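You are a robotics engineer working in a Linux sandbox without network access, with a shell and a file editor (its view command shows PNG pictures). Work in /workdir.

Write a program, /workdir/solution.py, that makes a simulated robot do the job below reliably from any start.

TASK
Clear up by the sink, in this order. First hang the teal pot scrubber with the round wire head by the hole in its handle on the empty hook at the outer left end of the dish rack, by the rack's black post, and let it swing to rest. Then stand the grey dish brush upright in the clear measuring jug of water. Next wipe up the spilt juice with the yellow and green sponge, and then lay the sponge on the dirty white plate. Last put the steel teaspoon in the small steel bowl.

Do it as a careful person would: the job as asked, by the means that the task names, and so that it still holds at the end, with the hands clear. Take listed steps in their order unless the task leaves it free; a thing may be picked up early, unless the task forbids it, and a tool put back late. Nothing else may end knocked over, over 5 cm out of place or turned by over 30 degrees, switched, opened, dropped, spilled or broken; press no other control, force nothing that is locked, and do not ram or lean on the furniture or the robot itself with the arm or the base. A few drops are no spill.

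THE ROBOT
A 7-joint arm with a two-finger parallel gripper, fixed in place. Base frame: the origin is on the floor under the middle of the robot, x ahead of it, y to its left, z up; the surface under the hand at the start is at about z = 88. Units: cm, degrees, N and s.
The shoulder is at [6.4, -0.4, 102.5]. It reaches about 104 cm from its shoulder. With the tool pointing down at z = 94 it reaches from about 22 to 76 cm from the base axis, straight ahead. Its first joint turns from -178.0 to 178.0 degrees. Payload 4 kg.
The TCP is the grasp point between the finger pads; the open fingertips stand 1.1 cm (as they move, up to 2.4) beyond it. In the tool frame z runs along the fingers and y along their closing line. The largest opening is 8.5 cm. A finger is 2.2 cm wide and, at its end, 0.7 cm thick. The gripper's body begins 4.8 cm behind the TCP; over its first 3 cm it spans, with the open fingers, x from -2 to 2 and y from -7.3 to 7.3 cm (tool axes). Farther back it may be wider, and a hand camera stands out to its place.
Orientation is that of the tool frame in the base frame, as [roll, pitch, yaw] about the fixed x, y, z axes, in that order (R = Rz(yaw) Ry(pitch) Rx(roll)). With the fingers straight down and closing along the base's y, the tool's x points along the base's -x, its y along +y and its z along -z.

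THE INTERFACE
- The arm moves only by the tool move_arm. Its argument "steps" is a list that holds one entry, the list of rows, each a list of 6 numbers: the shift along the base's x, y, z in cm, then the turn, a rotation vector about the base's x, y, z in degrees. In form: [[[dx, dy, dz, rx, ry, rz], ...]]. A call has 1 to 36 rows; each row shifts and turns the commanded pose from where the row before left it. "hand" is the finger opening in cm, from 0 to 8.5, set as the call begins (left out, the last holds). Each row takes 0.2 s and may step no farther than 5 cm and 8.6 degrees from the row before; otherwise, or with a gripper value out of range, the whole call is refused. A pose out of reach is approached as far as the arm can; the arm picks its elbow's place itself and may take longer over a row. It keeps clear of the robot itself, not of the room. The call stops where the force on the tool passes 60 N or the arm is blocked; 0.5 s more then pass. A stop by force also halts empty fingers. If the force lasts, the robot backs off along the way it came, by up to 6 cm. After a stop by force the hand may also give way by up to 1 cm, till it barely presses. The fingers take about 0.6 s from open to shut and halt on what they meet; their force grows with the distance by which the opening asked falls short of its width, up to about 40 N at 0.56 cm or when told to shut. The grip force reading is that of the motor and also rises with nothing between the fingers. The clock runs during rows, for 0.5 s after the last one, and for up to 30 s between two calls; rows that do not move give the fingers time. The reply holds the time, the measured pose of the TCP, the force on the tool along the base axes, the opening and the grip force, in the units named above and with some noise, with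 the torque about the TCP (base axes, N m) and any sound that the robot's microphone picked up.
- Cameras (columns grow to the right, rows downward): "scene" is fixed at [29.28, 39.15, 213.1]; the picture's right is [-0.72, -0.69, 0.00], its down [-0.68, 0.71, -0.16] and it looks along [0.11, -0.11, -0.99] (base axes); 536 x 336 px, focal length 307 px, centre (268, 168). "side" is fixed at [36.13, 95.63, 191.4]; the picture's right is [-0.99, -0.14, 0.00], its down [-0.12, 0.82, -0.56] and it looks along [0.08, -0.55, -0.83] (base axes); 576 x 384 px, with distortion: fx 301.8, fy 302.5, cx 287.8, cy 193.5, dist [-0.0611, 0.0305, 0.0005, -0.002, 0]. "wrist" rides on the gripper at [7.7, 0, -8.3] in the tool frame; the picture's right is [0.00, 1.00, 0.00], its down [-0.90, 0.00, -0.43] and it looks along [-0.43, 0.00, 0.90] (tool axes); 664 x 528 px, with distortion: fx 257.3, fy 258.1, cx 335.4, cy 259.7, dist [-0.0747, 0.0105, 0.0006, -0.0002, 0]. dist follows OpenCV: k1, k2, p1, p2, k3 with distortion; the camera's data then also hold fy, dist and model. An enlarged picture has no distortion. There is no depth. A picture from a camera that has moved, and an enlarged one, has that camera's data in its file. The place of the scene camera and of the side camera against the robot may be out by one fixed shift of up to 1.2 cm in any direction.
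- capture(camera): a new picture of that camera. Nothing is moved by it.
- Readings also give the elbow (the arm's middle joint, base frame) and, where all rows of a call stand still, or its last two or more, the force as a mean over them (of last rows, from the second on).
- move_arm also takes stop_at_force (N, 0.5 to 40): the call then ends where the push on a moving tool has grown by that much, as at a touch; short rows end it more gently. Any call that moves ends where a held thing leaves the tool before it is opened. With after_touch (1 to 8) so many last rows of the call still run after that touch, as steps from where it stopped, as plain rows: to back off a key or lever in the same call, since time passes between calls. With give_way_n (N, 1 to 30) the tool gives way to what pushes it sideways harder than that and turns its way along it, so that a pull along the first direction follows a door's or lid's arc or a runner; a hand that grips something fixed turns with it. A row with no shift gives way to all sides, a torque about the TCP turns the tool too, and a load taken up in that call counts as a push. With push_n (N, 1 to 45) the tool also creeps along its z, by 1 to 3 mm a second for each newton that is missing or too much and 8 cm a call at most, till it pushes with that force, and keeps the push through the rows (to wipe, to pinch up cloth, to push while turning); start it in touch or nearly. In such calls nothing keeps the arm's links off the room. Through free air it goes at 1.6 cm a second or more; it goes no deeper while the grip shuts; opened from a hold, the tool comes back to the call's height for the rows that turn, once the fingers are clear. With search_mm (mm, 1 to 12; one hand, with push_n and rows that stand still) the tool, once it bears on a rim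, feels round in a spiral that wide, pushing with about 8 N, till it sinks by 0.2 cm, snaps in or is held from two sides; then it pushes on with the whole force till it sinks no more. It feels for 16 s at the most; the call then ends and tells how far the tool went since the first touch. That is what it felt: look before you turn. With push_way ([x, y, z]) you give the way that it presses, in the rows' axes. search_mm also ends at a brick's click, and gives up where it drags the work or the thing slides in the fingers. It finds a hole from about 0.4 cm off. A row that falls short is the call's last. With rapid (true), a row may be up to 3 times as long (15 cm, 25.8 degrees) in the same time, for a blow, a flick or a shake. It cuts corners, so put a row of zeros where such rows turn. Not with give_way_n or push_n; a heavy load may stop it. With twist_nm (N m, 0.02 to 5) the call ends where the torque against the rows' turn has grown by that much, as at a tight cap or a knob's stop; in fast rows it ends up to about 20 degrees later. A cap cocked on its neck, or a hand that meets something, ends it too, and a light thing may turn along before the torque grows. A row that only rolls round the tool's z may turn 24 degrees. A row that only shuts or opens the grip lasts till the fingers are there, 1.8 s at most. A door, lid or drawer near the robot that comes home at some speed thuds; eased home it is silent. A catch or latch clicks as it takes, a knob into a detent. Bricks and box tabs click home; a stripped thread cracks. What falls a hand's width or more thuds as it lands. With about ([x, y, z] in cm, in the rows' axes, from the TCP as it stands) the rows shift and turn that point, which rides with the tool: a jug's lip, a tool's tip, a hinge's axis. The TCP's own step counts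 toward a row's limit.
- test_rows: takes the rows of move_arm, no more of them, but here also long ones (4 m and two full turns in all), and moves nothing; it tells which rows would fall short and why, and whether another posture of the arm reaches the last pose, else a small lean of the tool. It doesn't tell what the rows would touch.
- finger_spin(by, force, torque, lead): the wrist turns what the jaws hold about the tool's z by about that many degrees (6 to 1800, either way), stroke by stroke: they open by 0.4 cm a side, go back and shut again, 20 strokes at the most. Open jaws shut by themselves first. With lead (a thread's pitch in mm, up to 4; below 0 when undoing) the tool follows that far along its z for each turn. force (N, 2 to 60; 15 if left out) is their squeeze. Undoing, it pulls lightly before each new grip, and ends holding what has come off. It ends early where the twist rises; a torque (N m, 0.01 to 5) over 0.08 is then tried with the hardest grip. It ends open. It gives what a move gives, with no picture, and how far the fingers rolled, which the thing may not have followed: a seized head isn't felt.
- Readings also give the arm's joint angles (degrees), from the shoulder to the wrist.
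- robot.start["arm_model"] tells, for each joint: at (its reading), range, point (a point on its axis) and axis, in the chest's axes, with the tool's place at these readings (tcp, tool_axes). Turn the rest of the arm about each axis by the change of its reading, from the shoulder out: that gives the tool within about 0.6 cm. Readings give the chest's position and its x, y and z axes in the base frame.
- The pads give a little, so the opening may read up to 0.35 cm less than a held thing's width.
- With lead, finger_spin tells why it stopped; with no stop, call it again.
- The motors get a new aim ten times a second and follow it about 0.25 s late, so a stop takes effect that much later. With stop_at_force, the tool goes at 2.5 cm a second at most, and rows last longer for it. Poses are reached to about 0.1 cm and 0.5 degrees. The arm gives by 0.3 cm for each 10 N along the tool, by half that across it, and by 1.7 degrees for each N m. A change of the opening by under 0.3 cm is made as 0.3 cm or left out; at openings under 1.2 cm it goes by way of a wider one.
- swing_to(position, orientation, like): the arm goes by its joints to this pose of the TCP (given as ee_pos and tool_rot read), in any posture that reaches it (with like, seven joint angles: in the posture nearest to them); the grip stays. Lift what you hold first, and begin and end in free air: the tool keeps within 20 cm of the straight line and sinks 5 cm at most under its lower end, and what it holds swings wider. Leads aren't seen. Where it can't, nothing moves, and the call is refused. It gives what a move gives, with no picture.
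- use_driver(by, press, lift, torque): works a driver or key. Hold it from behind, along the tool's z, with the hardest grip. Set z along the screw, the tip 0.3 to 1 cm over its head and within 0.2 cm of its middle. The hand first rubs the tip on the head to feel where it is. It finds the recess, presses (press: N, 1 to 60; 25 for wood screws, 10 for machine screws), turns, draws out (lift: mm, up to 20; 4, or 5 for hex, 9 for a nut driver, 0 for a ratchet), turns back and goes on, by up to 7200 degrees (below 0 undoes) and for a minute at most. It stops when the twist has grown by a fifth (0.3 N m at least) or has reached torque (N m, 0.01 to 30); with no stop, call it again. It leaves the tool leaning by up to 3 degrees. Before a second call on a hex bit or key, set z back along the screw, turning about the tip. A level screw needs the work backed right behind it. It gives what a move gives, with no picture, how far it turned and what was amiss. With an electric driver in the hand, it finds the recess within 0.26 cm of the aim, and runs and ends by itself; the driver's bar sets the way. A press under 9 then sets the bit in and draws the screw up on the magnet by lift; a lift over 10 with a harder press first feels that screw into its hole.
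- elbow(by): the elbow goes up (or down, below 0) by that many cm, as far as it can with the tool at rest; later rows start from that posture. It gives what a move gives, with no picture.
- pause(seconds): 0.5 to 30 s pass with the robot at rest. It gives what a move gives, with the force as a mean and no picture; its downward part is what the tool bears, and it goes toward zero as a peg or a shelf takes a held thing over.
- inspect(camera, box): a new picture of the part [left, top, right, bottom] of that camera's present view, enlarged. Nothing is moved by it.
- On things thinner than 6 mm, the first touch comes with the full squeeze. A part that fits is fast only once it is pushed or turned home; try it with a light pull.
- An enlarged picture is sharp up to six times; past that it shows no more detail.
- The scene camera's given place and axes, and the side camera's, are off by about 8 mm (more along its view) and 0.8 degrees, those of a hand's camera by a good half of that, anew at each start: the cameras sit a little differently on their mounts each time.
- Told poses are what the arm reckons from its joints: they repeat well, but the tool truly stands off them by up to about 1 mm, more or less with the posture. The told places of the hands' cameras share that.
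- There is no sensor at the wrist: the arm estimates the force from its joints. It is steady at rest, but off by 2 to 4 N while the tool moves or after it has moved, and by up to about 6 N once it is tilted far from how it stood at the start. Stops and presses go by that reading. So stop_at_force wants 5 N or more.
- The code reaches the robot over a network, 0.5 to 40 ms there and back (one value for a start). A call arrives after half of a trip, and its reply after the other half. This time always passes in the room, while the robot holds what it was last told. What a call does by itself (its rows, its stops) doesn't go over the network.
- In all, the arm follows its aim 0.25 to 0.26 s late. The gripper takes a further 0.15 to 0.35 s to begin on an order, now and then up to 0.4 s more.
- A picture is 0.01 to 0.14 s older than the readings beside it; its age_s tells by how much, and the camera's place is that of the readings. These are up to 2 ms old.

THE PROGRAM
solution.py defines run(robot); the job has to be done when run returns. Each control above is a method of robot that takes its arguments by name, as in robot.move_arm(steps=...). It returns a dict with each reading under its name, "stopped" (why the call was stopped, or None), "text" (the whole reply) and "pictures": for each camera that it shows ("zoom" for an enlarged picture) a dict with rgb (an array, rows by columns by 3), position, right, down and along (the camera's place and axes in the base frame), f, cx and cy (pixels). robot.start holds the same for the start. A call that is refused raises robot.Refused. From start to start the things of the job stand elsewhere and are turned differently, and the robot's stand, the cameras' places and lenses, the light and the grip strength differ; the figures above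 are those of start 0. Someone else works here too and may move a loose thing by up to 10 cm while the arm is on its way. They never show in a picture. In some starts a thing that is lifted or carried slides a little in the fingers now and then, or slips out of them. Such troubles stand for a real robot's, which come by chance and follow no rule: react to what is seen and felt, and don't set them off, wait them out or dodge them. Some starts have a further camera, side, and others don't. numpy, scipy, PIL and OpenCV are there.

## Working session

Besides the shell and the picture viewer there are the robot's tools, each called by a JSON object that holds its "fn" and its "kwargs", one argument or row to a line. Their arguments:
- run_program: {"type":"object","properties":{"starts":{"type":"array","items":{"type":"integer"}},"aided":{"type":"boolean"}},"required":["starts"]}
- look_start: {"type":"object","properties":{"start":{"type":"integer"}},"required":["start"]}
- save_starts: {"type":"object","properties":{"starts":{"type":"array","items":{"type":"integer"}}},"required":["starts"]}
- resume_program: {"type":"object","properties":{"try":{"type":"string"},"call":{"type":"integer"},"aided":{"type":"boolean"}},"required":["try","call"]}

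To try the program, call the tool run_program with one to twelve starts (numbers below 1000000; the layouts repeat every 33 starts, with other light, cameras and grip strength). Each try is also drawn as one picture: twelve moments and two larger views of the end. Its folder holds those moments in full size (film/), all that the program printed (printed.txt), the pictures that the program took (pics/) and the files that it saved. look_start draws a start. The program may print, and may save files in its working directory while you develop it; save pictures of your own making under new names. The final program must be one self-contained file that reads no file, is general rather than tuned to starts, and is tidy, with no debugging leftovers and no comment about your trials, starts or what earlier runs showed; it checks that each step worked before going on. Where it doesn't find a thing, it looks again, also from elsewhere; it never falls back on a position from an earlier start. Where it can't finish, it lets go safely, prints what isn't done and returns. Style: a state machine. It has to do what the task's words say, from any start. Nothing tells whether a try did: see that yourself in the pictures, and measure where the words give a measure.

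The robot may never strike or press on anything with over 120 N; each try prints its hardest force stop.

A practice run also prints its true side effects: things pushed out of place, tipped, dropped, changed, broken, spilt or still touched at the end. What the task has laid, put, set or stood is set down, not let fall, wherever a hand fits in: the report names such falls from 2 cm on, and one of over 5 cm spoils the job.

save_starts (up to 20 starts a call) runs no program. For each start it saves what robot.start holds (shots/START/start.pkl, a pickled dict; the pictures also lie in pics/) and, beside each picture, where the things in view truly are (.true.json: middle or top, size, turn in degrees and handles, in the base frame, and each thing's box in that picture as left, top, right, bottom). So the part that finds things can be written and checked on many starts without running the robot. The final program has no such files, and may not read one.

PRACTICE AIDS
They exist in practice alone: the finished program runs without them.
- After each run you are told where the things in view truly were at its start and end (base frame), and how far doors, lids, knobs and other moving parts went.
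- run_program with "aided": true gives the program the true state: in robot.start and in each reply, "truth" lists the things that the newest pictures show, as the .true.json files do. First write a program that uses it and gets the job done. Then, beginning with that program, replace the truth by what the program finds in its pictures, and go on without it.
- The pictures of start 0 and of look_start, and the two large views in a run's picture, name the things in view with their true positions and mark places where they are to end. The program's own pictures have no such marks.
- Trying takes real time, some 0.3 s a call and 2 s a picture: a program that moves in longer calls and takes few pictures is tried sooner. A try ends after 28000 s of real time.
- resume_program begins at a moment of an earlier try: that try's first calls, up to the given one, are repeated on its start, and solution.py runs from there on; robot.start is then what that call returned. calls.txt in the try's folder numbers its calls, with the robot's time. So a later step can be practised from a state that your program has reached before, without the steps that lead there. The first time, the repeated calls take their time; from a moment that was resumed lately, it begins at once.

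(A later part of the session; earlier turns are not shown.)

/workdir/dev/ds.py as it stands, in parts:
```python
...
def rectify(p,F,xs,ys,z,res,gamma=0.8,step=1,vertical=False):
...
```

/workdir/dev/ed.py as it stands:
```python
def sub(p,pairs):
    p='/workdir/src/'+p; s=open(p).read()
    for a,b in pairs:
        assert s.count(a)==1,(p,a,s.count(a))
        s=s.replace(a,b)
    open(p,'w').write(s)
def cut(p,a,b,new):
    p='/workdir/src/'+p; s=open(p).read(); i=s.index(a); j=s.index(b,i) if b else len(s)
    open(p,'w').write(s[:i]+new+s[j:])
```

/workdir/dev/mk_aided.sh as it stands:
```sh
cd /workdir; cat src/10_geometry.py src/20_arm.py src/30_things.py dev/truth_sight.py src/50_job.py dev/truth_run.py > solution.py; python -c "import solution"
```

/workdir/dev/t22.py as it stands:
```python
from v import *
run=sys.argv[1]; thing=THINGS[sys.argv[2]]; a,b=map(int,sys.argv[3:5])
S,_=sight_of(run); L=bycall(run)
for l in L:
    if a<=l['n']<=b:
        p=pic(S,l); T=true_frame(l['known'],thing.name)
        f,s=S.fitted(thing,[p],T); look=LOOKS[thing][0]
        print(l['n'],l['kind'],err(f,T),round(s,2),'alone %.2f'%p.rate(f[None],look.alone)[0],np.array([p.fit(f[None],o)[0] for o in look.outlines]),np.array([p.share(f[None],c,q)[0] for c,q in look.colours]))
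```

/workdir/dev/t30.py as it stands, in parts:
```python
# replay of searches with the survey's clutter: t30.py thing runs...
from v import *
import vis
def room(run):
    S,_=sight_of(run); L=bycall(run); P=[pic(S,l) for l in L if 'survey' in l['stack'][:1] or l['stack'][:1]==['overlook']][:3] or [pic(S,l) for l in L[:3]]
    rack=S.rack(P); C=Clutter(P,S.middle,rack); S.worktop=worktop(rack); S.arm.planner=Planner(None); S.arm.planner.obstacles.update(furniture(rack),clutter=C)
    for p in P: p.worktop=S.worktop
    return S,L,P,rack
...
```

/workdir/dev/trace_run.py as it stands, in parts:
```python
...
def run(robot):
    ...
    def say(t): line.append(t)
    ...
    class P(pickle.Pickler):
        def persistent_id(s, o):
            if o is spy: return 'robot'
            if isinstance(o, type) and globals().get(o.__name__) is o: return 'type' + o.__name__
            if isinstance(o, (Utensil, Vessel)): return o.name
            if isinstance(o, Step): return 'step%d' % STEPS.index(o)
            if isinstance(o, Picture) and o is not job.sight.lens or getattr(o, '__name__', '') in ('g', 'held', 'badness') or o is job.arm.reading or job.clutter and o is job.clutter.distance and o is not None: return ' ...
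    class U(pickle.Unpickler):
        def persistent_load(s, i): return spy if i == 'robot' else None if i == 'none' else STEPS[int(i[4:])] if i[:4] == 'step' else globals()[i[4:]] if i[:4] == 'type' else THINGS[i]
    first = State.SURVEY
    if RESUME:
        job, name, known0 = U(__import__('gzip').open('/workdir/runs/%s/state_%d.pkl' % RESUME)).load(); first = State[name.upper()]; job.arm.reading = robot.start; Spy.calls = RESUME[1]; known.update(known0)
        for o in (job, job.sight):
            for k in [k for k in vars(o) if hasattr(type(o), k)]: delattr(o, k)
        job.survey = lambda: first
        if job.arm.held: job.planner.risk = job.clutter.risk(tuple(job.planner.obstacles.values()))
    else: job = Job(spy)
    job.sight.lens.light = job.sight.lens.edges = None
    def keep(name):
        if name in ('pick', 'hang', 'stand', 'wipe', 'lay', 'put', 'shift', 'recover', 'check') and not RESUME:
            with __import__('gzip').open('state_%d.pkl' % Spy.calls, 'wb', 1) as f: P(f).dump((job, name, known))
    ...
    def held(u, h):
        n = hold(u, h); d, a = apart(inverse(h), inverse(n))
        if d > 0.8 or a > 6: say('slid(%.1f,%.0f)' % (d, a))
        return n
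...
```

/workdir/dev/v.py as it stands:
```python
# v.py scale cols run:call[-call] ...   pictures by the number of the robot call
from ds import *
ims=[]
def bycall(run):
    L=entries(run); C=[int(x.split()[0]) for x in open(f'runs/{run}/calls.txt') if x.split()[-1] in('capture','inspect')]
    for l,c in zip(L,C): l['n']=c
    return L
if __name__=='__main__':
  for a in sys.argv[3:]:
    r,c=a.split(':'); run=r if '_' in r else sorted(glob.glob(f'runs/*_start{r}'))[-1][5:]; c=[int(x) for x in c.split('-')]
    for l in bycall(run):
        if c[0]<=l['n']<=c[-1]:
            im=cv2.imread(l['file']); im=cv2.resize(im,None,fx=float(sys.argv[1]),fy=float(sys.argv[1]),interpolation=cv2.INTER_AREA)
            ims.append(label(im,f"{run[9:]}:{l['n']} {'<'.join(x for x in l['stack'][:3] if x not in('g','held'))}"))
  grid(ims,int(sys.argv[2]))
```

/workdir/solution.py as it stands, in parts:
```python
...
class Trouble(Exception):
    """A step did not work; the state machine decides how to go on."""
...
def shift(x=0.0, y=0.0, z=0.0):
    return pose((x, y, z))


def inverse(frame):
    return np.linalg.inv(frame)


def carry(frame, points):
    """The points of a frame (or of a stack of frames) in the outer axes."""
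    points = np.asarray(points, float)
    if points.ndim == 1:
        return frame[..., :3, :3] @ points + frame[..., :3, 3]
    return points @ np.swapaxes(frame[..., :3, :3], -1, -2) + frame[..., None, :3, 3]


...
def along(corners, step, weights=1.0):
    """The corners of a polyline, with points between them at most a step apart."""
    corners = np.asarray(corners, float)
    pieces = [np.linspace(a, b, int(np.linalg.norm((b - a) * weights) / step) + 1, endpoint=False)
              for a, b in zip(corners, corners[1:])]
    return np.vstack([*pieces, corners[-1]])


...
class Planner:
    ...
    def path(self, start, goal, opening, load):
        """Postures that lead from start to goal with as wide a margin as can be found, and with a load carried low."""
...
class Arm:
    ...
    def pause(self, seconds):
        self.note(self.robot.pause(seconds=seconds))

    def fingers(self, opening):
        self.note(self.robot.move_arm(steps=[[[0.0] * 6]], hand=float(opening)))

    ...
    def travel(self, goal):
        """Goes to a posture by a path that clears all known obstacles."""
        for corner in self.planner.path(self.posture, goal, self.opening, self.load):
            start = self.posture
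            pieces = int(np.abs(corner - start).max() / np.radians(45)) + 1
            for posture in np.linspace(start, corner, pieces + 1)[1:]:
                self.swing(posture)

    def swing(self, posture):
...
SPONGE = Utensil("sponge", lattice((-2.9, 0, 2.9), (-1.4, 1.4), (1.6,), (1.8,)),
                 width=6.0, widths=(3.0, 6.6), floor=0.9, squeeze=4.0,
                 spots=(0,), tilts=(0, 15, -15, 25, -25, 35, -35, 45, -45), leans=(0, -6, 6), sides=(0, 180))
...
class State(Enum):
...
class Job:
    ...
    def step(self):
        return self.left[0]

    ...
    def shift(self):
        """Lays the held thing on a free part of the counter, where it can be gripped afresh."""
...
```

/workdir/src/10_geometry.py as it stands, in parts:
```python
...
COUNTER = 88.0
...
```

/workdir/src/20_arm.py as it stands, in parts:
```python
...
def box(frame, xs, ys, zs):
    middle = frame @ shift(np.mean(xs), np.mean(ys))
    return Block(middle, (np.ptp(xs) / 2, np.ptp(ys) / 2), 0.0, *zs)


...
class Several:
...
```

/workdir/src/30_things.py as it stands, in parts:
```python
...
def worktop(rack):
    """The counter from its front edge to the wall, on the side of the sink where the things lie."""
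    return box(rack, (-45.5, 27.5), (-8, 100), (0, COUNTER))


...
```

```bash
cd /workdir/dev; export OMP_NUM_THREADS=1; python v.py 0.6 4 63:136-160 45:107-110; python t22.py 030_start63 spoon 130 160
```

```text
Traceback (most recent call last):
  File "/workdir/dev/t22.py", line 7, in <module>
    f,s=S.fitted(thing,[p],T); look=LOOKS[thing][0]
        ~~~~~~~~^^^^^^^^^^^^^
  File "all", line 1161, in fitted
AttributeError: 'NoneType' object has no attribute 'gap'
```

View /workdir/view/a.png

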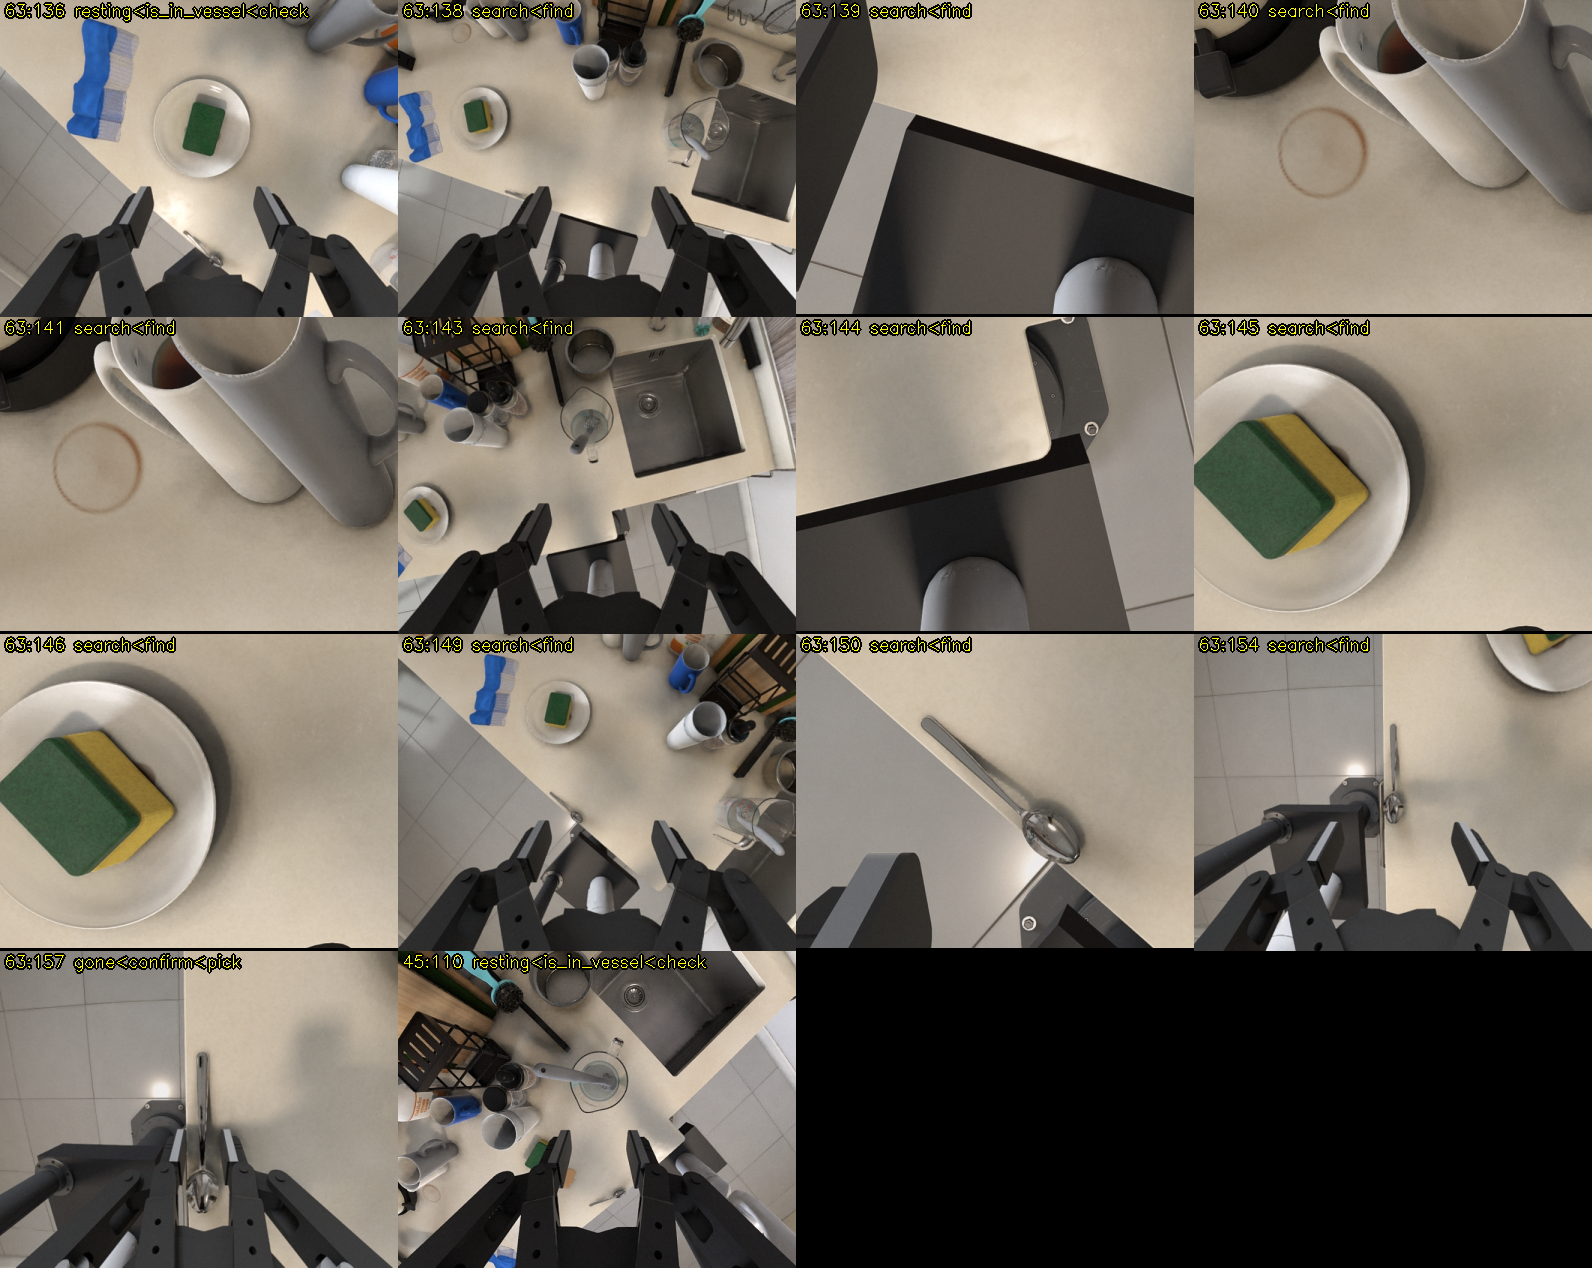

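```bash
cd /workdir/dev; export OMP_NUM_THREADS=1; sed -i 's/^from v import \*/from t30 import */; s/S,_=sight_of(run); L=bycall(run)/S,L,_,_=room(run)/' t22.py; grep -h -o "^[a-z]*: the [a-z ]* slipped" ../runs/*/printed.txt | sort | uniq -c; ls ../runs | wc -l; ls -d ../runs/0[12][0-9]* ../runs/03* | wc -l; head -45 ../runs/030_start63/calls.txt | tail -16; python - <<'EOF'
from t30 import *
S,L,P,rack=room('030_start63'); p=pic(S,[l for l in L if l['n']==143][0])
im=rectify(p,rack,(-55,30),(-60,70),0,0.12,1,10); cv2.imwrite('view/a.png',im)
EOF
du -sh ../runs; df -h /workdir | tail -1
```

```text
      2 hang: the pot scrubber slipped
     10 pick: the dish brush slipped
      8 pick: the pot scrubber slipped
      4 pick: the teaspoon slipped
      8 put: the teaspoon slipped
      1 shift: the dish brush slipped
      1 stand: the dish brush slipped
85
78
30 55.2 s pause
31 56.8 s move_arm
32 56.8 s capture
33 59.7 s swing_to
34 61.0 s move_arm
35 62.5 s pause
36 65.3 s swing_to
37 65.4 s capture
38 68.1 s swing_to
39 70.2 s swing_to
40 71.5 s move_arm
41 71.6 s capture
42 73.4 s move_arm
43 75.7 s move_arm
44 75.7 s capture
45 77.4 s move_arm
1.7G	../runs
/dev/vda        252G  3.3G   78G   5% /
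```

View /workdir/view/a.png

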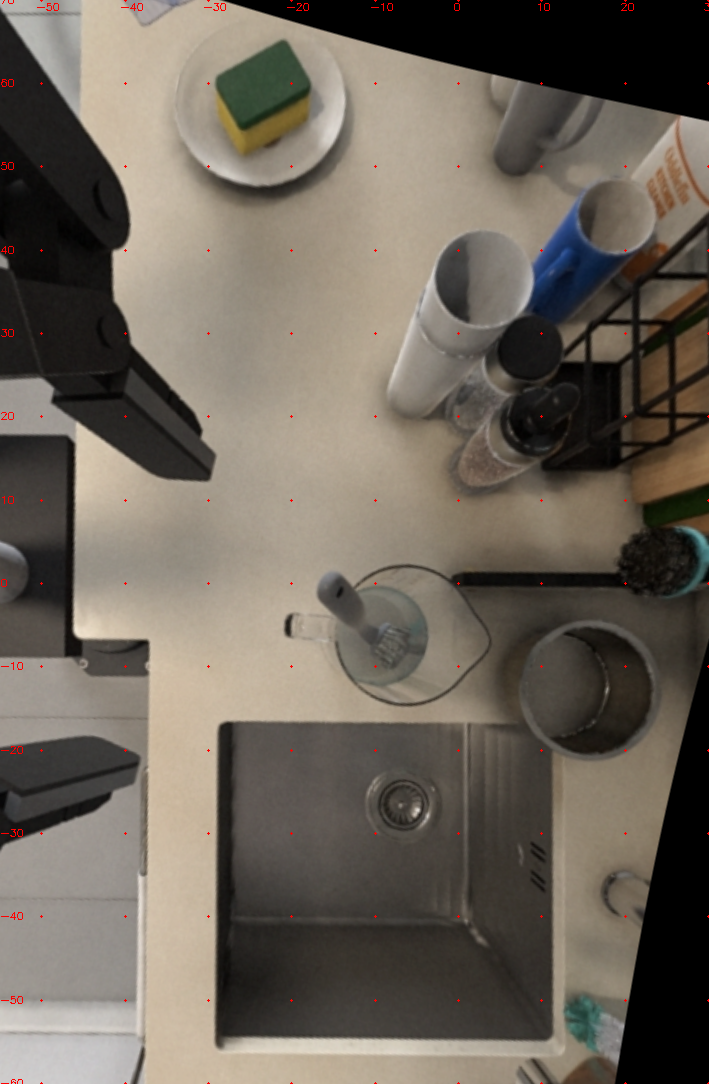

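```bash
cd /workdir/dev; export OMP_NUM_THREADS=1; python - <<'EOF'
from ed import *
sub('30_things.py',[('''    """The counter from its front edge to the wall, on the side of the sink where the things lie."""
    return box(rack, (-45.5, 27.5), (-8, 100), (0, COUNTER))''','''    """The counter from its front edge to the wall, as far as the sink; by the sink it is less deep."""
    return Several([box(rack, (front, 27.5), (end, 100), (0, COUNTER)) for front, end in ((-45.7, -6.5), (-37, -16.5))])''')])
EOF
cd ..; grep -B1 -A1 -E "^(put|hang|stand|shift): the [a-z ]* slipped" runs/*/printed.txt | sed -E 's/.*(runs\/[0-9]+_start[0-9]+)\/printed.txt.(.*)/\1 \2/' | awk '{s=$0; if (length(s)>150) s=substr(s,1,22) " ... " substr(s,length(s)-110); print s}' | grep -v "^--" | grep -v slipped | cut -c1-150 | head -30
```

```text
runs/017_start0   STOPPED the held thing left the tool; the commanded pose is now the measured one [43.42, 35.56, 104.12] 224.8
runs/017_start0   moved teaspoon [29.  32.9] [44.  41.4] 227.4
runs/017_start6   STOPPED the held thing left the tool; the commanded pose is now the measured one [40.0, 33.23, 103.26] 247.1
runs/017_start6   moved teaspoon [33. 27.] [40.5 28.1] 249.7
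runs/018_start15   STOPPED stopped in row 4: the held thing left the tool; the commanded pose is now the measured one [76.17, -12.7, 100.33] 228.9
runs/018_start15   moved teaspoon [ 78.8 -12.6] [ 81.9 -12.9] 236.7
runs/018_start24   STOPPED the held thing left the tool; the commanded pose is now the measured one [61.02, 5.35, 111.87] 264.0
runs/018_start24   moved teaspoon [58.7  2.2] [61.  -1.1] 269.4
runs/018_start26   STOPPED the held thing left the tool; the commanded pose is now the measured one [23.8, -47.47, 112.07] 262.2
runs/018_start26   moved dish brush [ 26.5 -45.9] [ 15.9 -31.6] 267.9
runs/018_start26   STOPPED the held thing left the tool; the commanded pose is now the measured one [7.4, -49.2, 114.15] 420.2
runs/018_start26   moved teaspoon [  9.6 -53.4] [  6.2 -59.3] 425.2
runs/018_start9   STOPPED the held thing left the tool; the commanded pose is now the measured one [70.22, 8.44, 104.53] 215.7
runs/018_start9   moved teaspoon [71.7  6.4] [74.1  8.5] 224.4
runs/023_start0 SURVEY@0 FIND_HOOK@10 PICK@19 HANG@32 STOPPED(the held thing left the tool; the commanded pose is now the )
runs/023_start0 RECOVER@33 PICK@38 pot 0.32 slid(1.1,6) SHIFT@49 PICK@56 slid(0.3,6) HANG@67 CHECK@84 PICK@90 STAND@103 CHECK@118 rest0.32 PICK@122
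runs/023_start0 RECOVE ... rest0.84 PICK@167 g(1.0 0.26 0.5) PUT@178 STOPPED(the held thing left the tool; the commanded pose is now the )
runs/023_start0 RECOVER@180 teaspoon!0.4,-7 PICK@184 PUT@197 CHECK@208 rest0.42 PARK@210 clock 363 cpu 40
runs/027_start5 SURVEY ... PICK@19 HANG@33 CHECK@46 PICK@52 STAND@65 STOPPED(the held thing left the tool; the commanded pose is now the )
runs/027_start5 RECOVER@66 brush? brush? brush? brush? brush? brush? CHECK@100 rest0.09 rest0.12 rest0.11
runs/028_start22 SURVE ... Y@116 CHECK@125 rest0.91 PICK@127 PUT@138 STOPPED(the held thing left the tool; the commanded pose is now the )
runs/028_start22 RECOVER@139 PICK@145 g(1.0 0.26 0.1) PUT@154 g(0.0 0.07 10.1) CHECK@164 rest0.35 PARK@168 tilt 122 clock 297 cpu 27
runs/030_start63 SURVEY@0 teaspoon? FIND_HOOK@10 PICK@19 HANG@32 STOPPED(the held thing left the tool; the commanded pose is now the )
runs/030_start63 RECOV ... 4 CHECK@134 rest0.90 PICK@136 teaspoon? teaspoon? PUT@160 CHECK@175 rest0.36 PARK@177 tilt 122 clock 310 cpu 34
```

```bash
cd /workdir/dev; cat > exp5.py <<'EOF'

def EXPERIMENT(job, known, say):
    arm = job.arm; travel = arm.travel; done = set(); rng = np.random.default_rng(int(abs(sum(arm.reading['ee_pos'])) * 1000 + arm.robot.start['pictures']['wrist']['rgb'].sum()) % 2 ** 31)
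    def dropping(goal):
        if arm.held and arm.held not in done and (arm.held is not SPONGE or job.step.state is State.LAY):
            done.add(arm.held)
            route = along([arm.posture, *arm.planner.path(arm.posture, goal, arm.opening, arm.load)], 0.02)
            n = int(rng.uniform(0.1, 0.9) * len(route))
            for i in [*range(30, n - 10, 30), n]: arm.swing(route[i])
            say('DROP%.1f(%s)' % (n / len(route), ','.join('%.0f' % v for v in carry(inverse(job.rack), (arm.tool @ arm.in_hand)[:3, 3]))))
            arm.fingers(min(arm.opening + 2.5, 8.5)); arm.pause(0.5)
            name, arm.held = arm.held.name, None
            arm.lost_at = shift(*(arm.tool @ arm.in_hand)[:2, 3], COUNTER)
            raise Trouble('dropped')
        travel(goal)
    arm.travel = dropping
EOF
cd /workdir; (cat src/*.py; cat dev/exp5.py; cat dev/trace_run.py) > solution.py; python -c "import solution"
```

```text
(no output)
```

{"fn": "run_program", "kwargs": {
  "starts": [34,36,40,43,47,53],
  "aided": true
}}

```text
start 34: the program crashed; ended at 36 s after 19 calls; force stops 0; side effects: sponge was laid on the spill, not wiped over it; picture: runs/031_start34/film.png
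truly, at the start (base frame, cm): pot scrubber middle [36.5, 17.9, 89.4], turned 0.0 degrees; can opener hook top [86.0, 8.0, 116.7], turned -90.0 degrees; dish brush middle [65.8, 51.4, 90.0], turned 89.0 degrees; sponge middle [54.3, 47.6, 89.6]; lunch plate middle [34.1, 60.3, 89.0], turned 87.0 degrees; teaspoon middle [27.3, 31.0, 88.7], turned 79.0 degrees; steel bowl middle [81.5, -5.0, 90.7], turned -90.0 degrees; plastic beaker middle [64.5, 29.6, 97.7], turned -90.0 degrees; plastic beaker middle [64.5, 29.6, 94.3], turned -90.0 degrees
truly, at the end (base frame, cm): pot scrubber middle [36.5, 17.9, 89.4], turned 0.0 degrees; can opener hook top [86.0, 8.0, 116.7], turned -90.0 degrees; dish brush middle [65.8, 51.4, 90.0], turned 89.0 degrees; sponge middle [54.3, 47.6, 89.6]; lunch plate middle [34.1, 60.3, 89.0], turned 87.0 degrees; teaspoon middle [27.3, 31.0, 88.7], turned 79.0 degrees; steel bowl middle [81.5, -5.0, 90.7], turned -90.0 degrees; salt spoon middle [72.1, 20.7, 97.6], turned -115.0 degrees; salt jar lid middle [72.1, 20.7, 98.3], turned -90.0 degrees; potato masher middle [87.2, -0.6, 111.8], turned -90.0 degrees; salt jar middle [72.1, 20.7, 93.2], turned -90.0 degrees; sugar jar lid middle [71.7, 27.7, 98.1], turned -90.0 degrees; rice bowl middle [79.6, -1.9, 128.1], turned -66.0 degrees; plastic beaker middle [64.5, 29.6, 97.7], turned -90.0 degrees; measuring jug middle [55.3, -1.2, 95.2], turned 78.0 degrees; slotted wire stand middle [84.0, 26.5, 98.1], turned -90.0 degrees
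truly, parts that move: tap spout turns from 0 (shut) to 35 (open) degrees: 0 at the start, 0 to 0 on the way, 0 at the end
SURVEY@0 FIND_HOOK@10 PICK@19 tilt 0 clock 36 cpu 10
Traceback (most recent call last):
  File "solution.py", line 1863, in run
    try: job.run()
         ~~~~~~~^^
  File "solution.py", line 1339, in run
    state = getattr(self, state.name.lower())()
  File "solution.py", line 1831, in g
    say('%s@%d' % (name.upper(), Spy.calls)); keep(name)
                                              ~~~~^^^^^^
  File "solution.py", line 1822, in keep
    with __import__('gzip').open('state_%d.pkl' % Spy.calls, 'wb', 1) as f: P(f).dump((job, name, known))
                                                                            ~~~~~~~~~^^^^^^^^^^^^^^^^^^^^
AttributeError: Can't get local object 'EXPERIMENT.<locals>.dropping'

start 36: the program crashed; ended at 36 s after 19 calls; force stops 0; side effects: sponge was laid on the spill, not wiped over it; picture: runs/031_start36/film.png
truly, at the start (base frame, cm): pot scrubber middle [36.5, 12.9, 89.4], turned 0.0 degrees; can opener hook top [86.0, 3.0, 116.7], turned -90.0 degrees; dish brush middle [62.5, 42.2, 90.0], turned 1.0 degrees; sponge middle [60.4, 52.5, 89.6]; lunch plate middle [36.0, 57.5, 89.0], turned 10.0 degrees; teaspoon middle [29.2, 32.6, 88.7], turned 53.0 degrees; steel bowl middle [81.6, -10.0, 90.7], turned -90.0 degrees; plastic beaker middle [64.5, 24.6, 97.7], turned -90.0 degrees; salt spoon middle [72.1, 15.7, 97.6], turned -115.0 degrees; plastic beaker middle [64.5, 24.6, 94.3], turned -90.0 degrees; salt jar lid middle [72.1, 15.7, 98.3], turned -90.0 degrees; sugar jar lid middle [71.7, 22.7, 98.1], turned -90.0 degrees; measuring jug middle [59.9, -2.5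, 95.2], turned 96.0 degrees; salt jar middle [72.1, 15.7, 93.2], turned -90.0 degrees; sugar jar middle [71.7, 22.7, 93.2], turned -90.0 degrees; rice bowl middle [79.6, -6.8, 128.1], turned -66.0 degrees
truly, at the end (base frame, cm): pot scrubber middle [36.5, 12.9, 89.4], turned 0.0 degrees; can opener hook top [86.0, 3.0, 116.7], turned -90.0 degrees; dish brush middle [62.5, 42.2, 90.0], turned 1.0 degrees; sponge middle [60.4, 52.5, 89.6]; lunch plate middle [36.0, 57.5, 89.0], turned 10.0 degrees; teaspoon middle [29.2, 32.6, 88.7], turned 53.0 degrees; steel bowl middle [81.6, -10.0, 90.7], turned -90.0 degrees; salt spoon middle [72.1, 15.7, 97.6], turned -115.0 degrees; salt jar lid middle [72.1, 15.7, 98.3], turned -90.0 degrees; potato masher middle [87.2, -5.6, 111.8], turned -90.0 degrees; measuring jug middle [59.9, -2.5, 95.2], turned 96.0 degrees; salt jar middle [72.1, 15.7, 93.2], turned -90.0 degrees; sugar jar lid middle [71.7, 22.7, 98.1], turned -90.0 degrees; rice bowl middle [79.6, -6.8, 128.1], turned -66.0 degrees; patterned bowl middle [79.6, -10.9, 127.3], turned 94.0 degrees; plastic beaker middle [64.5, 24.6, 97.7], turned -90.0 degrees
SURVEY@0 teaspoon? FIND_HOOK@10 PICK@19 tilt 0 clock 36 cpu 10
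Traceback (most recent call last):
  File "solution.py", line 1863, in run
    try: job.run()
         ~~~~~~~^^
  File "solution.py", line 1339, in run
    state = getattr(self, state.name.lower())()
  File "solution.py", line 1831, in g
    say('%s@%d' % (name.upper(), Spy.calls)); keep(name)
                                              ~~~~^^^^^^
  File "solution.py", line 1822, in keep
    with __import__('gzip').open('state_%d.pkl' % Spy.calls, 'wb', 1) as f: P(f).dump((job, name, known))
                                                                            ~~~~~~~~~^^^^^^^^^^^^^^^^^^^^
AttributeError: Can't get local object 'EXPERIMENT.<locals>.dropping'

start 40: the program crashed; ended at 37 s after 19 calls; force stops 0; side effects: sponge was laid on the spill, not wiped over it; picture: runs/031_start40/film.png
truly, at the start (base frame, cm): pot scrubber middle [36.5, 7.9, 89.4], turned 0.0 degrees; can opener hook top [86.0, -2.0, 116.7], turned -90.0 degrees; dish brush middle [62.5, 37.2, 90.0], turned 1.0 degrees; sponge middle [57.0, 48.3, 89.6]; lunch plate middle [35.1, 49.2, 89.0], turned 105.0 degrees; teaspoon middle [29.1, 27.7, 88.7], turned 90.0 degrees; steel bowl middle [81.5, -15.0, 90.7], turned -90.0 degrees; plastic beaker middle [64.5, 19.6, 97.7], turned -90.0 degrees; plastic beaker middle [64.5, 19.6, 94.3], turned -90.0 degrees; sugar jar lid middle [71.7, 17.7, 98.1], turned -90.0 degrees; salt spoon middle [72.1, 10.7, 97.6], turned -115.0 degrees; salt jar lid middle [72.1, 10.7, 98.3], turned -90.0 degrees; measuring jug middle [58.3, -5.5, 95.2], turned -92.0 degrees
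truly, at the end (base frame, cm): pot scrubber middle [36.5, 7.9, 89.4], turned 0.0 degrees; can opener hook top [86.0, -2.0, 116.7], turned -90.0 degrees; dish brush middle [62.5, 37.2, 90.0], turned 1.0 degrees; sponge middle [57.0, 48.3, 89.6]; lunch plate middle [35.1, 49.2, 89.0], turned 105.0 degrees; teaspoon middle [29.1, 27.7, 88.7], turned 90.0 degrees; steel bowl middle [81.5, -15.0, 90.7], turned -90.0 degrees; salt spoon middle [72.1, 10.7, 97.6], turned -115.0 degrees; salt jar lid middle [72.1, 10.7, 98.3], turned -90.0 degrees; measuring jug middle [58.3, -5.5, 95.2], turned -92.0 degrees; potato masher middle [87.2, -10.6, 111.8], turned -90.0 degrees; salt jar middle [72.1, 10.7, 93.2], turned -90.0 degrees; sugar jar lid middle [71.7, 17.7, 98.1], turned -90.0 degrees; rice bowl middle [79.6, -11.9, 128.1], turned -66.0 degrees; plastic beaker middle [64.5, 19.6, 97.7], turned -90.0 degrees; slotted wire stand middle [84.0, 16.5, 98.1], turned -90.0 degrees
SURVEY@0 FIND_HOOK@10 PICK@19 tilt 0 clock 37 cpu 12
Traceback (most recent call last):
  File "solution.py", line 1863, in run
    try: job.run()
         ~~~~~~~^^
  File "solution.py", line 1339, in run
    state = getattr(self, state.name.lower())()
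  File "solution.py", line 1831, in g
    say('%s@%d' % (name.upper(), Spy.calls)); keep(name)
                                              ~~~~^^^^^^
  File "solution.py", line 1822, in keep
    with __import__('gzip').open('state_%d.pkl' % Spy.calls, 'wb', 1) as f: P(f).dump((job, name, known))
                                                                            ~~~~~~~~~^^^^^^^^^^^^^^^^^^^^
AttributeError: Can't get local object 'EXPERIMENT.<locals>.dropping'

start 43: the program crashed; ended at 39 s after 20 calls; force stops 0; side effects: sponge was laid on the spill, not wiped over it; picture: runs/031_start43/film.png
truly, at the start (base frame, cm): pot scrubber middle [36.5, 17.9, 89.4], turned 0.0 degrees; can opener hook top [86.0, 8.0, 116.7], turned -90.0 degrees; dish brush middle [56.5, 58.6, 90.0], turned 114.0 degrees; sponge middle [55.0, 39.5, 89.6]; lunch plate middle [34.4, 59.3, 89.0], turned -80.0 degrees; teaspoon middle [26.1, 32.2, 88.7], turned 83.0 degrees; steel bowl middle [81.5, -5.0, 90.7], turned -90.0 degrees; measuring jug middle [51.2, 2.1, 95.2], turned 81.0 degrees; plastic beaker middle [64.5, 29.6, 97.7], turned -90.0 degrees; salt spoon middle [72.1, 20.7, 97.6], turned -115.0 degrees; plastic beaker middle [64.5, 29.6, 94.3], turned -90.0 degrees; salt jar lid middle [72.1, 20.7, 98.3], turned -90.0 degrees; sugar jar lid middle [71.7, 27.7, 98.1], turned -90.0 degrees; rice bowl middle [79.6, -1.9, 128.1], turned -66.0 degrees; salt jar middle [72.1, 20.7, 93.2], turned -90.0 degrees; sugar jar middle [71.7, 27.7, 93.2], turned -90.0 degrees
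truly, at the end (base frame, cm): pot scrubber middle [36.5, 17.9, 89.4], turned 0.0 degrees; can opener hook top [86.0, 8.0, 116.7], turned -90.0 degrees; dish brush middle [56.5, 58.6, 90.0], turned 114.0 degrees; sponge middle [55.0, 39.5, 89.6]; lunch plate middle [34.4, 59.3, 89.0], turned -80.0 degrees; teaspoon middle [26.1, 32.2, 88.7], turned 83.0 degrees; steel bowl middle [81.5, -5.0, 90.7], turned -90.0 degrees; salt spoon middle [72.1, 20.7, 97.6], turned -115.0 degrees; salt jar lid middle [72.1, 20.7, 98.3], turned -90.0 degrees; potato masher middle [87.2, -0.6, 111.8], turned -90.0 degrees; salt jar middle [72.1, 20.7, 93.2], turned -90.0 degrees; sugar jar lid middle [71.7, 27.7, 98.1], turned -90.0 degrees; rice bowl middle [79.6, -1.9, 128.1], turned -66.0 degrees; plastic beaker middle [64.5, 29.6, 97.7], turned -90.0 degrees; sugar jar middle [71.7, 27.7, 93.2], turned -90.0 degrees; slotted wire stand middle [84.0, 26.5, 98.1], turned -90.0 degrees
truly, parts that move: tap spout turns from 0 (shut) to 35 (open) degrees: 0 at the start, 0 to 0 on the way, 0 at the end
SURVEY@0 FIND_HOOK@11 PICK@20 tilt 0 clock 39 cpu 12
Traceback (most recent call last):
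  File "solution.py", line 1863, in run
    try: job.run()
         ~~~~~~~^^
  File "solution.py", line 1339, in run
    state = getattr(self, state.name.lower())()
  File "solution.py", line 1831, in g
    say('%s@%d' % (name.upper(), Spy.calls)); keep(name)
                                              ~~~~^^^^^^
  File "solution.py", line 1822, in keep
    with __import__('gzip').open('state_%d.pkl' % Spy.calls, 'wb', 1) as f: P(f).dump((job, name, known))
                                                                            ~~~~~~~~~^^^^^^^^^^^^^^^^^^^^
AttributeError: Can't get local object 'EXPERIMENT.<locals>.dropping'

start 47: the program crashed; ended at 39 s after 20 calls; force stops 0; side effects: sponge was laid on the spill, not wiped over it; picture: runs/031_start47/film.png
truly, at the start (base frame, cm): pot scrubber middle [36.5, 7.9, 89.4], turned 0.0 degrees; can opener hook top [86.0, -2.0, 116.7], turned -90.0 degrees; dish brush middle [62.5, 37.2, 90.0], turned 1.0 degrees; sponge middle [55.0, 29.5, 89.6]; lunch plate middle [54.8, 58.9, 89.0], turned 1.0 degrees; teaspoon middle [29.2, 32.9, 88.7], turned -125.0 degrees; steel bowl middle [81.5, -15.0, 90.7], turned -90.0 degrees; plastic beaker middle [64.5, 19.6, 97.7], turned -90.0 degrees; measuring jug middle [51.3, -9.5, 95.2], turned -8.0 degrees
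truly, at the end (base frame, cm): pot scrubber middle [36.5, 7.9, 89.4], turned 0.0 degrees; can opener hook top [86.0, -2.0, 116.7], turned -90.0 degrees; dish brush middle [62.5, 37.2, 90.0], turned 1.0 degrees; sponge middle [55.0, 29.5, 89.6]; lunch plate middle [54.8, 58.9, 89.0], turned 1.0 degrees; teaspoon middle [29.2, 32.9, 88.7], turned -125.0 degrees; steel bowl middle [81.5, -15.0, 90.7], turned -90.0 degrees; salt spoon middle [72.1, 10.7, 97.6], turned -115.0 degrees; salt jar lid middle [72.1, 10.7, 98.3], turned -90.0 degrees; potato masher middle [87.2, -10.6, 111.8], turned -90.0 degrees; salt jar middle [72.1, 10.7, 93.2], turned -90.0 degrees; sugar jar lid middle [71.7, 17.7, 98.1], turned -90.0 degrees; rice bowl middle [79.6, -11.9, 128.1], turned -66.0 degrees; patterned bowl middle [79.6, -15.9, 127.3], turned 94.0 degrees; plastic beaker middle [64.5, 19.6, 97.7], turned -90.0 degrees; slotted wire stand middle [84.0, 16.5, 98.1], turned -90.0 degrees
SURVEY@0 FIND_HOOK@11 PICK@20 tilt 0 clock 39 cpu 12
Traceback (most recent call last):
  File "solution.py", line 1863, in run
    try: job.run()
         ~~~~~~~^^
  File "solution.py", line 1339, in run
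    state = getattr(self, state.name.lower())()
  File "solution.py", line 1831, in g
    say('%s@%d' % (name.upper(), Spy.calls)); keep(name)
                                              ~~~~^^^^^^
  File "solution.py", line 1822, in keep
    with __import__('gzip').open('state_%d.pkl' % Spy.calls, 'wb', 1) as f: P(f).dump((job, name, known))
                                                                            ~~~~~~~~~^^^^^^^^^^^^^^^^^^^^
AttributeError: Can't get local object 'EXPERIMENT.<locals>.dropping'

start 53: the program crashed; ended at 40 s after 21 calls; force stops 0; side effects: sponge was laid on the spill, not wiped over it; picture: runs/031_start53/film.png
truly, at the start (base frame, cm): pot scrubber middle [22.9, -31.5, 89.4], turned -90.0 degrees; can opener hook top [13.0, -81.0, 116.7], turned 180.0 degrees; dish brush middle [52.2, -57.5, 90.0], turned -89.0 degrees; jug top [7.8, -51.3, 88.4], turned -111.0 degrees; sponge middle [44.5, -50.0, 89.6]; lunch plate middle [72.8, -45.1, 89.0], turned -178.0 degrees; teaspoon middle [36.4, -22.1, 88.7], turned -175.0 degrees; steel bowl middle [0.0, -76.6, 90.7], turned -180.0 degrees; measuring jug middle [7.3, -52.7, 95.2], turned -111.0 degrees; plastic beaker middle [34.6, -59.5, 97.7], turned 180.0 degrees; salt spoon middle [25.7, -67.1, 97.6], turned 155.0 degrees; plastic beaker middle [34.6, -59.5, 94.3], turned 180.0 degrees; salt jar lid middle [25.7, -67.1, 98.3], turned 180.0 degrees; sugar jar lid middle [32.7, -66.7, 98.1], turned 180.0 degrees
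truly, at the end (base frame, cm): pot scrubber middle [22.9, -31.5, 89.4], turned -90.0 degrees; can opener hook top [13.0, -81.0, 116.7], turned 180.0 degrees; dish brush middle [52.2, -57.5, 90.0], turned -89.0 degrees; sponge middle [44.5, -50.0, 89.6]; lunch plate middle [72.8, -45.1, 89.0], turned -178.0 degrees; teaspoon middle [36.4, -22.1, 88.7], turned -175.0 degrees; steel bowl middle [0.0, -76.6, 90.7], turned -180.0 degrees; salt spoon middle [25.7, -67.1, 97.6], turned 155.0 degrees; salt jar lid middle [25.7, -67.1, 98.3], turned 180.0 degrees; potato masher middle [4.4, -82.2, 111.8], turned 180.0 degrees; measuring jug middle [7.3, -52.7, 95.2], turned -111.0 degrees; salt jar middle [25.7, -67.1, 93.2], turned 180.0 degrees; sugar jar lid middle [32.7, -66.7, 98.1], turned 180.0 degrees; rice bowl middle [3.2, -74.6, 128.1], turned -156.0 degrees; plastic beaker middle [34.6, -59.5, 97.7], turned 180.0 degrees; patterned bowl middle [-0.9, -74.6, 127.3], turned 4.0 degrees
SURVEY@0 FIND_HOOK@11 PICK@21 tilt 0 clock 40 cpu 12
Traceback (most recent call last):
  File "solution.py", line 1863, in run
    try: job.run()
         ~~~~~~~^^
  File "solution.py", line 1339, in run
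    state = getattr(self, state.name.lower())()
  File "solution.py", line 1831, in g
    say('%s@%d' % (name.upper(), Spy.calls)); keep(name)
                                              ~~~~^^^^^^
  File "solution.py", line 1822, in keep
    with __import__('gzip').open('state_%d.pkl' % Spy.calls, 'wb', 1) as f: P(f).dump((job, name, known))
                                                                            ~~~~~~~~~^^^^^^^^^^^^^^^^^^^^
AttributeError: Can't get local object 'EXPERIMENT.<locals>.dropping'
```

```bash
cd /workdir/dev; sed -i "s/in ('g', 'held', 'badness')/in ('g', 'held', 'badness', 'dropping', 'exp')/" trace_run.py; sed -i "s/for o in (job, job.sight):/for o in (job, job.sight, job.arm):/" trace_run.py; cd /workdir; rm -rf runs/031_*; (cat src/*.py; cat dev/exp5.py; cat dev/trace_run.py) > solution.py; python -c "import solution"
```

```text
(no output)
```

{"fn": "run_program", "kwargs": {
  "starts": [34,53],
  "aided": true
}}

```text
start 34: the program ran to its end; ended at 366 s after 247 calls; force stops 0; side effects: none; picture: runs/032_start34/film.png
truly, at the start (base frame, cm): pot scrubber middle [36.5, 17.9, 89.4], turned 0.0 degrees; can opener hook top [86.0, 8.0, 116.7], turned -90.0 degrees; dish brush middle [65.8, 51.4, 90.0], turned 89.0 degrees; sponge middle [54.3, 47.6, 89.6]; lunch plate middle [34.1, 60.3, 89.0], turned 87.0 degrees; teaspoon middle [27.3, 31.0, 88.7], turned 79.0 degrees; steel bowl middle [81.5, -5.0, 90.7], turned -90.0 degrees; plastic beaker middle [64.5, 29.6, 97.7], turned -90.0 degrees; plastic beaker middle [64.5, 29.6, 94.3], turned -90.0 degrees
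truly, at the end (base frame, cm): pot scrubber middle [85.8, 7.9, 105.3], turned 86.0 degrees; can opener hook top [86.0, 8.0, 116.7], turned -90.0 degrees; dish brush middle [52.3, -0.8, 99.1], turned -40.0 degrees; sponge middle [33.7, 60.2, 90.2]; lunch plate middle [34.1, 60.3, 89.0], turned 87.0 degrees; teaspoon middle [79.6, -7.4, 91.9], turned 68.0 degrees; steel bowl middle [81.2, -5.0, 90.7], turned -91.0 degrees; measuring jug middle [55.1, -1.3, 95.2], turned 75.0 degrees; patterned bowl middle [79.6, -5.9, 127.3], turned 94.0 degrees; rice bowl middle [79.6, -1.9, 128.1], turned -66.0 degrees; marbled dish middle [80.3, -11.8, 128.6], turned 96.0 degrees; tap spout middle [79.2, -29.5, 114.0], turned to 0.0 degrees (shut 0.0, open 35.0)
truly, parts that move: tap spout turns from 0 (shut) to 35 (open) degrees: 0 at the start, 0 to 0 on the way, 0 at the end; cutlery drawer slides from 0 (shut) to 420 (open) mm: 0 at the start, 0 to 0 on the way, 0 at the end; utensil drawer slides from 0 (shut) to 420 (open) mm: 0 at the start, 0 to 0 on the way, 0 at the end; tea drawer slides from 0 (shut) to 420 (open) mm: 0 at the start, 0 to 0 on the way, 0 at the end; spray bottle trigger turns from 0 (shut) to 20 (open) degrees: -0 at the start, -0 to -0 on the way, -0 at the end; kettle switch turns from 0 (shut) to 14 (open) degrees: 0 at the start, 0 to 0 on the way, 0 at the end; tap lever turns from 0 (shut) to 48 (open) degrees: 0 at the start, 0 to 0 on the way, 0 at the end
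SURVEY@0 FIND_HOOK@10 PICK@19 HANG@32 DROP0.5(-19,11,20)
hang: the pot scrubber slipped out of the fingers
RECOVER@35 PICK@40 STOPPED(stopped in row 5: the held thing left the tool; the commande)
pick: the pot scrubber slipped out of the fingers
RECOVER@50 PICK@55 HANG@65 slid(0.7,10) CHECK@85 PICK@97 SHIFT@110 DROP0.7(-10,55,7)
shift: the dish brush slipped out of the fingers
RECOVER@112 brush!1.0,178 PICK@115 brush!2.5,-179 slid(1.6,4) STAND@136 slid(1.5,2) slid(0.9,5) CHECK@152 rest0.37 PICK@156 WIPE@167 CHECK@174 LAY@177 DROP0.7(-33,49,8)
lay: the sponge slipped out of the fingers
RECOVER@179 PICK@183 g(1.0 0.33 0.9) LAY@192 g(0.8 0.38 0.9) CHECK@201 rest0.93 PICK@204 PUT@214 DROP0.6(-11,12,11)
put: the teaspoon slipped out of the fingers
RECOVER@217 PICK@221 PUT@230 g(0.1 0.03 0.6) CHECK@240 rest0.55 PARK@245 tilt 122 clock 366 cpu 36

start 53: the program ran to its end; ended at 150 s after 98 calls; force stops 0; side effects: sponge was laid on the spill, not wiped over it; picture: runs/032_start53/film.png
truly, at the start (base frame, cm): pot scrubber middle [22.9, -31.5, 89.4], turned -90.0 degrees; can opener hook top [13.0, -81.0, 116.7], turned 180.0 degrees; dish brush middle [52.2, -57.5, 90.0], turned -89.0 degrees; jug top [7.8, -51.3, 88.4], turned -111.0 degrees; sponge middle [44.5, -50.0, 89.6]; lunch plate middle [72.8, -45.1, 89.0], turned -178.0 degrees; teaspoon middle [36.4, -22.1, 88.7], turned -175.0 degrees; steel bowl middle [0.0, -76.6, 90.7], turned -180.0 degrees; measuring jug middle [7.3, -52.7, 95.2], turned -111.0 degrees; plastic beaker middle [34.6, -59.5, 97.7], turned 180.0 degrees; salt spoon middle [25.7, -67.1, 97.6], turned 155.0 degrees; plastic beaker middle [34.6, -59.5, 94.3], turned 180.0 degrees; salt jar lid middle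 [25.7, -67.1, 98.3], turned 180.0 degrees; sugar jar lid middle [32.7, -66.7, 98.1], turned 180.0 degrees
truly, at the end (base frame, cm): pot scrubber middle [14.3, -49.5, 88.8], turned -171.0 degrees; can opener hook top [13.0, -81.0, 116.7], turned 180.0 degrees; dish brush middle [52.2, -57.5, 90.0], turned -89.0 degrees; sponge middle [44.5, -50.0, 89.6]; lunch plate middle [72.8, -45.1, 89.0], turned -178.0 degrees; teaspoon middle [36.4, -22.1, 88.7], turned -175.0 degrees; steel bowl middle [0.0, -76.6, 90.7], turned -180.0 degrees; patterned bowl middle [-0.9, -74.6, 127.3], turned 4.0 degrees; rice bowl middle [3.2, -74.6, 128.1], turned -156.0 degrees; marbled dish middle [-6.8, -75.3, 128.6], turned 6.0 degrees; measuring jug middle [7.3, -52.7, 95.2], turned -111.0 degrees
truly, parts that move: spray bottle trigger turns from 0 (shut) to 20 (open) degrees: -0 at the start, -0 to -0 on the way, -0 at the end; cutlery drawer slides from 0 (shut) to 420 (open) mm: 0 at the start, 0 to 0 on the way, 0 at the end; utensil drawer slides from 0 (shut) to 420 (open) mm: 0 at the start, 0 to 0 on the way, 0 at the end
SURVEY@0 FIND_HOOK@11 PICK@21 g(1.0 0.02 0.5)
pick: the pot scrubber is no longer where it was
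RECOVER@30 PICK@34 STOPPED(stopped in row 5: the held thing left the tool; the commande)
pick: the pot scrubber slipped out of the fingers
RECOVER@43 PICK@47 HANG@57 DROP0.4(-20,5,25)
hang: the pot scrubber slipped out of the fingers
RECOVER@60 scrubber!0.3,-177 PICK@63
pick: the pot scrubber cannot be gripped where it lies
RECOVER@63 scrubber!0.1,-180 PICK@67
pick: the pot scrubber cannot be gripped where it lies
RECOVER@67 scrubber!0.1,-179 PICK@70
pick: the pot scrubber cannot be gripped where it lies
RECOVER@70 scrubber!0.0,-179 PICK@73
pick: the pot scrubber cannot be gripped where it lies
RECOVER@73 scrubber!0.2,180 PICK@76
pick: the pot scrubber cannot be gripped where it lies
RECOVER@76 scrubber!0.1,-179 PICK@79
pick: the pot scrubber cannot be gripped where it lies
RECOVER@79 scrubber!0.5,-177 PICK@82
pick: the pot scrubber cannot be gripped where it lies
RECOVER@82 scrubber!0.1,180 PICK@86
pick: the pot scrubber cannot be gripped where it lies
RECOVER@86 scrubber!0.1,180 PICK@89
pick: the pot scrubber cannot be gripped where it lies
RECOVER@89 scrubber!0.1,180 PICK@92
pick: the pot scrubber cannot be gripped where it lies
RECOVER@92 scrubber!0.2,179 PICK@96
pick: the pot scrubber cannot be gripped where it lies
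not done: hang the pot scrubber on the hook
not done: stand the dish brush in the jug
not done: wipe up the juice
not done: lay the sponge on the plate
not done: put the teaspoon in the bowl
GIVE_UP@96 PARK@96 tilt 0 clock 150 cpu 24
```

```bash
cd /workdir/dev; export OMP_NUM_THREADS=1; python v.py 0.8 3 53:60-67 34:112-130; cat st.py; ls ../runs/032_start53/state*
```

```text
# load a pickled job offline
from ds import *
import gzip
class Dummy:
    class Refused(Exception): pass
def load(run,call):
    TH={t.name:t for t in LOOKS}
    class U(pickle.Unpickler):
        def persistent_load(s,i): return Dummy if i=='robot' else None if i=='none' else STEPS[int(i[4:])] if i[:4]=='step' else globals()[i[4:]] if i[:4]=='type' else TH[i]
    job,name,known=U(gzip.open(f'runs/{run}/state_{call}.pkl')).load()
    for o in (job,job.sight):
        for k in [k for k in vars(o) if hasattr(type(o),k)]: delattr(o,k)
    set_posture(job,job.home)
    return job,name,known
def set_posture(job,q,opening=8.5):
    T=job.arm.kinematics.forward(q[None])[0][0]
    job.arm.reading={'ee_pos':T[:3,3],'tool_rot':Rotation.from_matrix(T[:3,:3]).as_euler('xyz',degrees=True),'joint angles':np.degrees(q),'grip_width':opening}
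../runs/032_start53/state_21.pkl
../runs/032_start53/state_30.pkl
../runs/032_start53/state_34.pkl
../runs/032_start53/state_43.pkl
../runs/032_start53/state_47.pkl
../runs/032_start53/state_57.pkl
../runs/032_start53/state_60.pkl
../runs/032_start53/state_63.pkl
../runs/032_start53/state_67.pkl
../runs/032_start53/state_70.pkl
../runs/032_start53/state_73.pkl
../runs/032_start53/state_76.pkl
../runs/032_start53/state_79.pkl
../runs/032_start53/state_82.pkl
../runs/032_start53/state_86.pkl
../runs/032_start53/state_89.pkl
../runs/032_start53/state_92.pkl
../runs/032_start53/state_96.pkl
```

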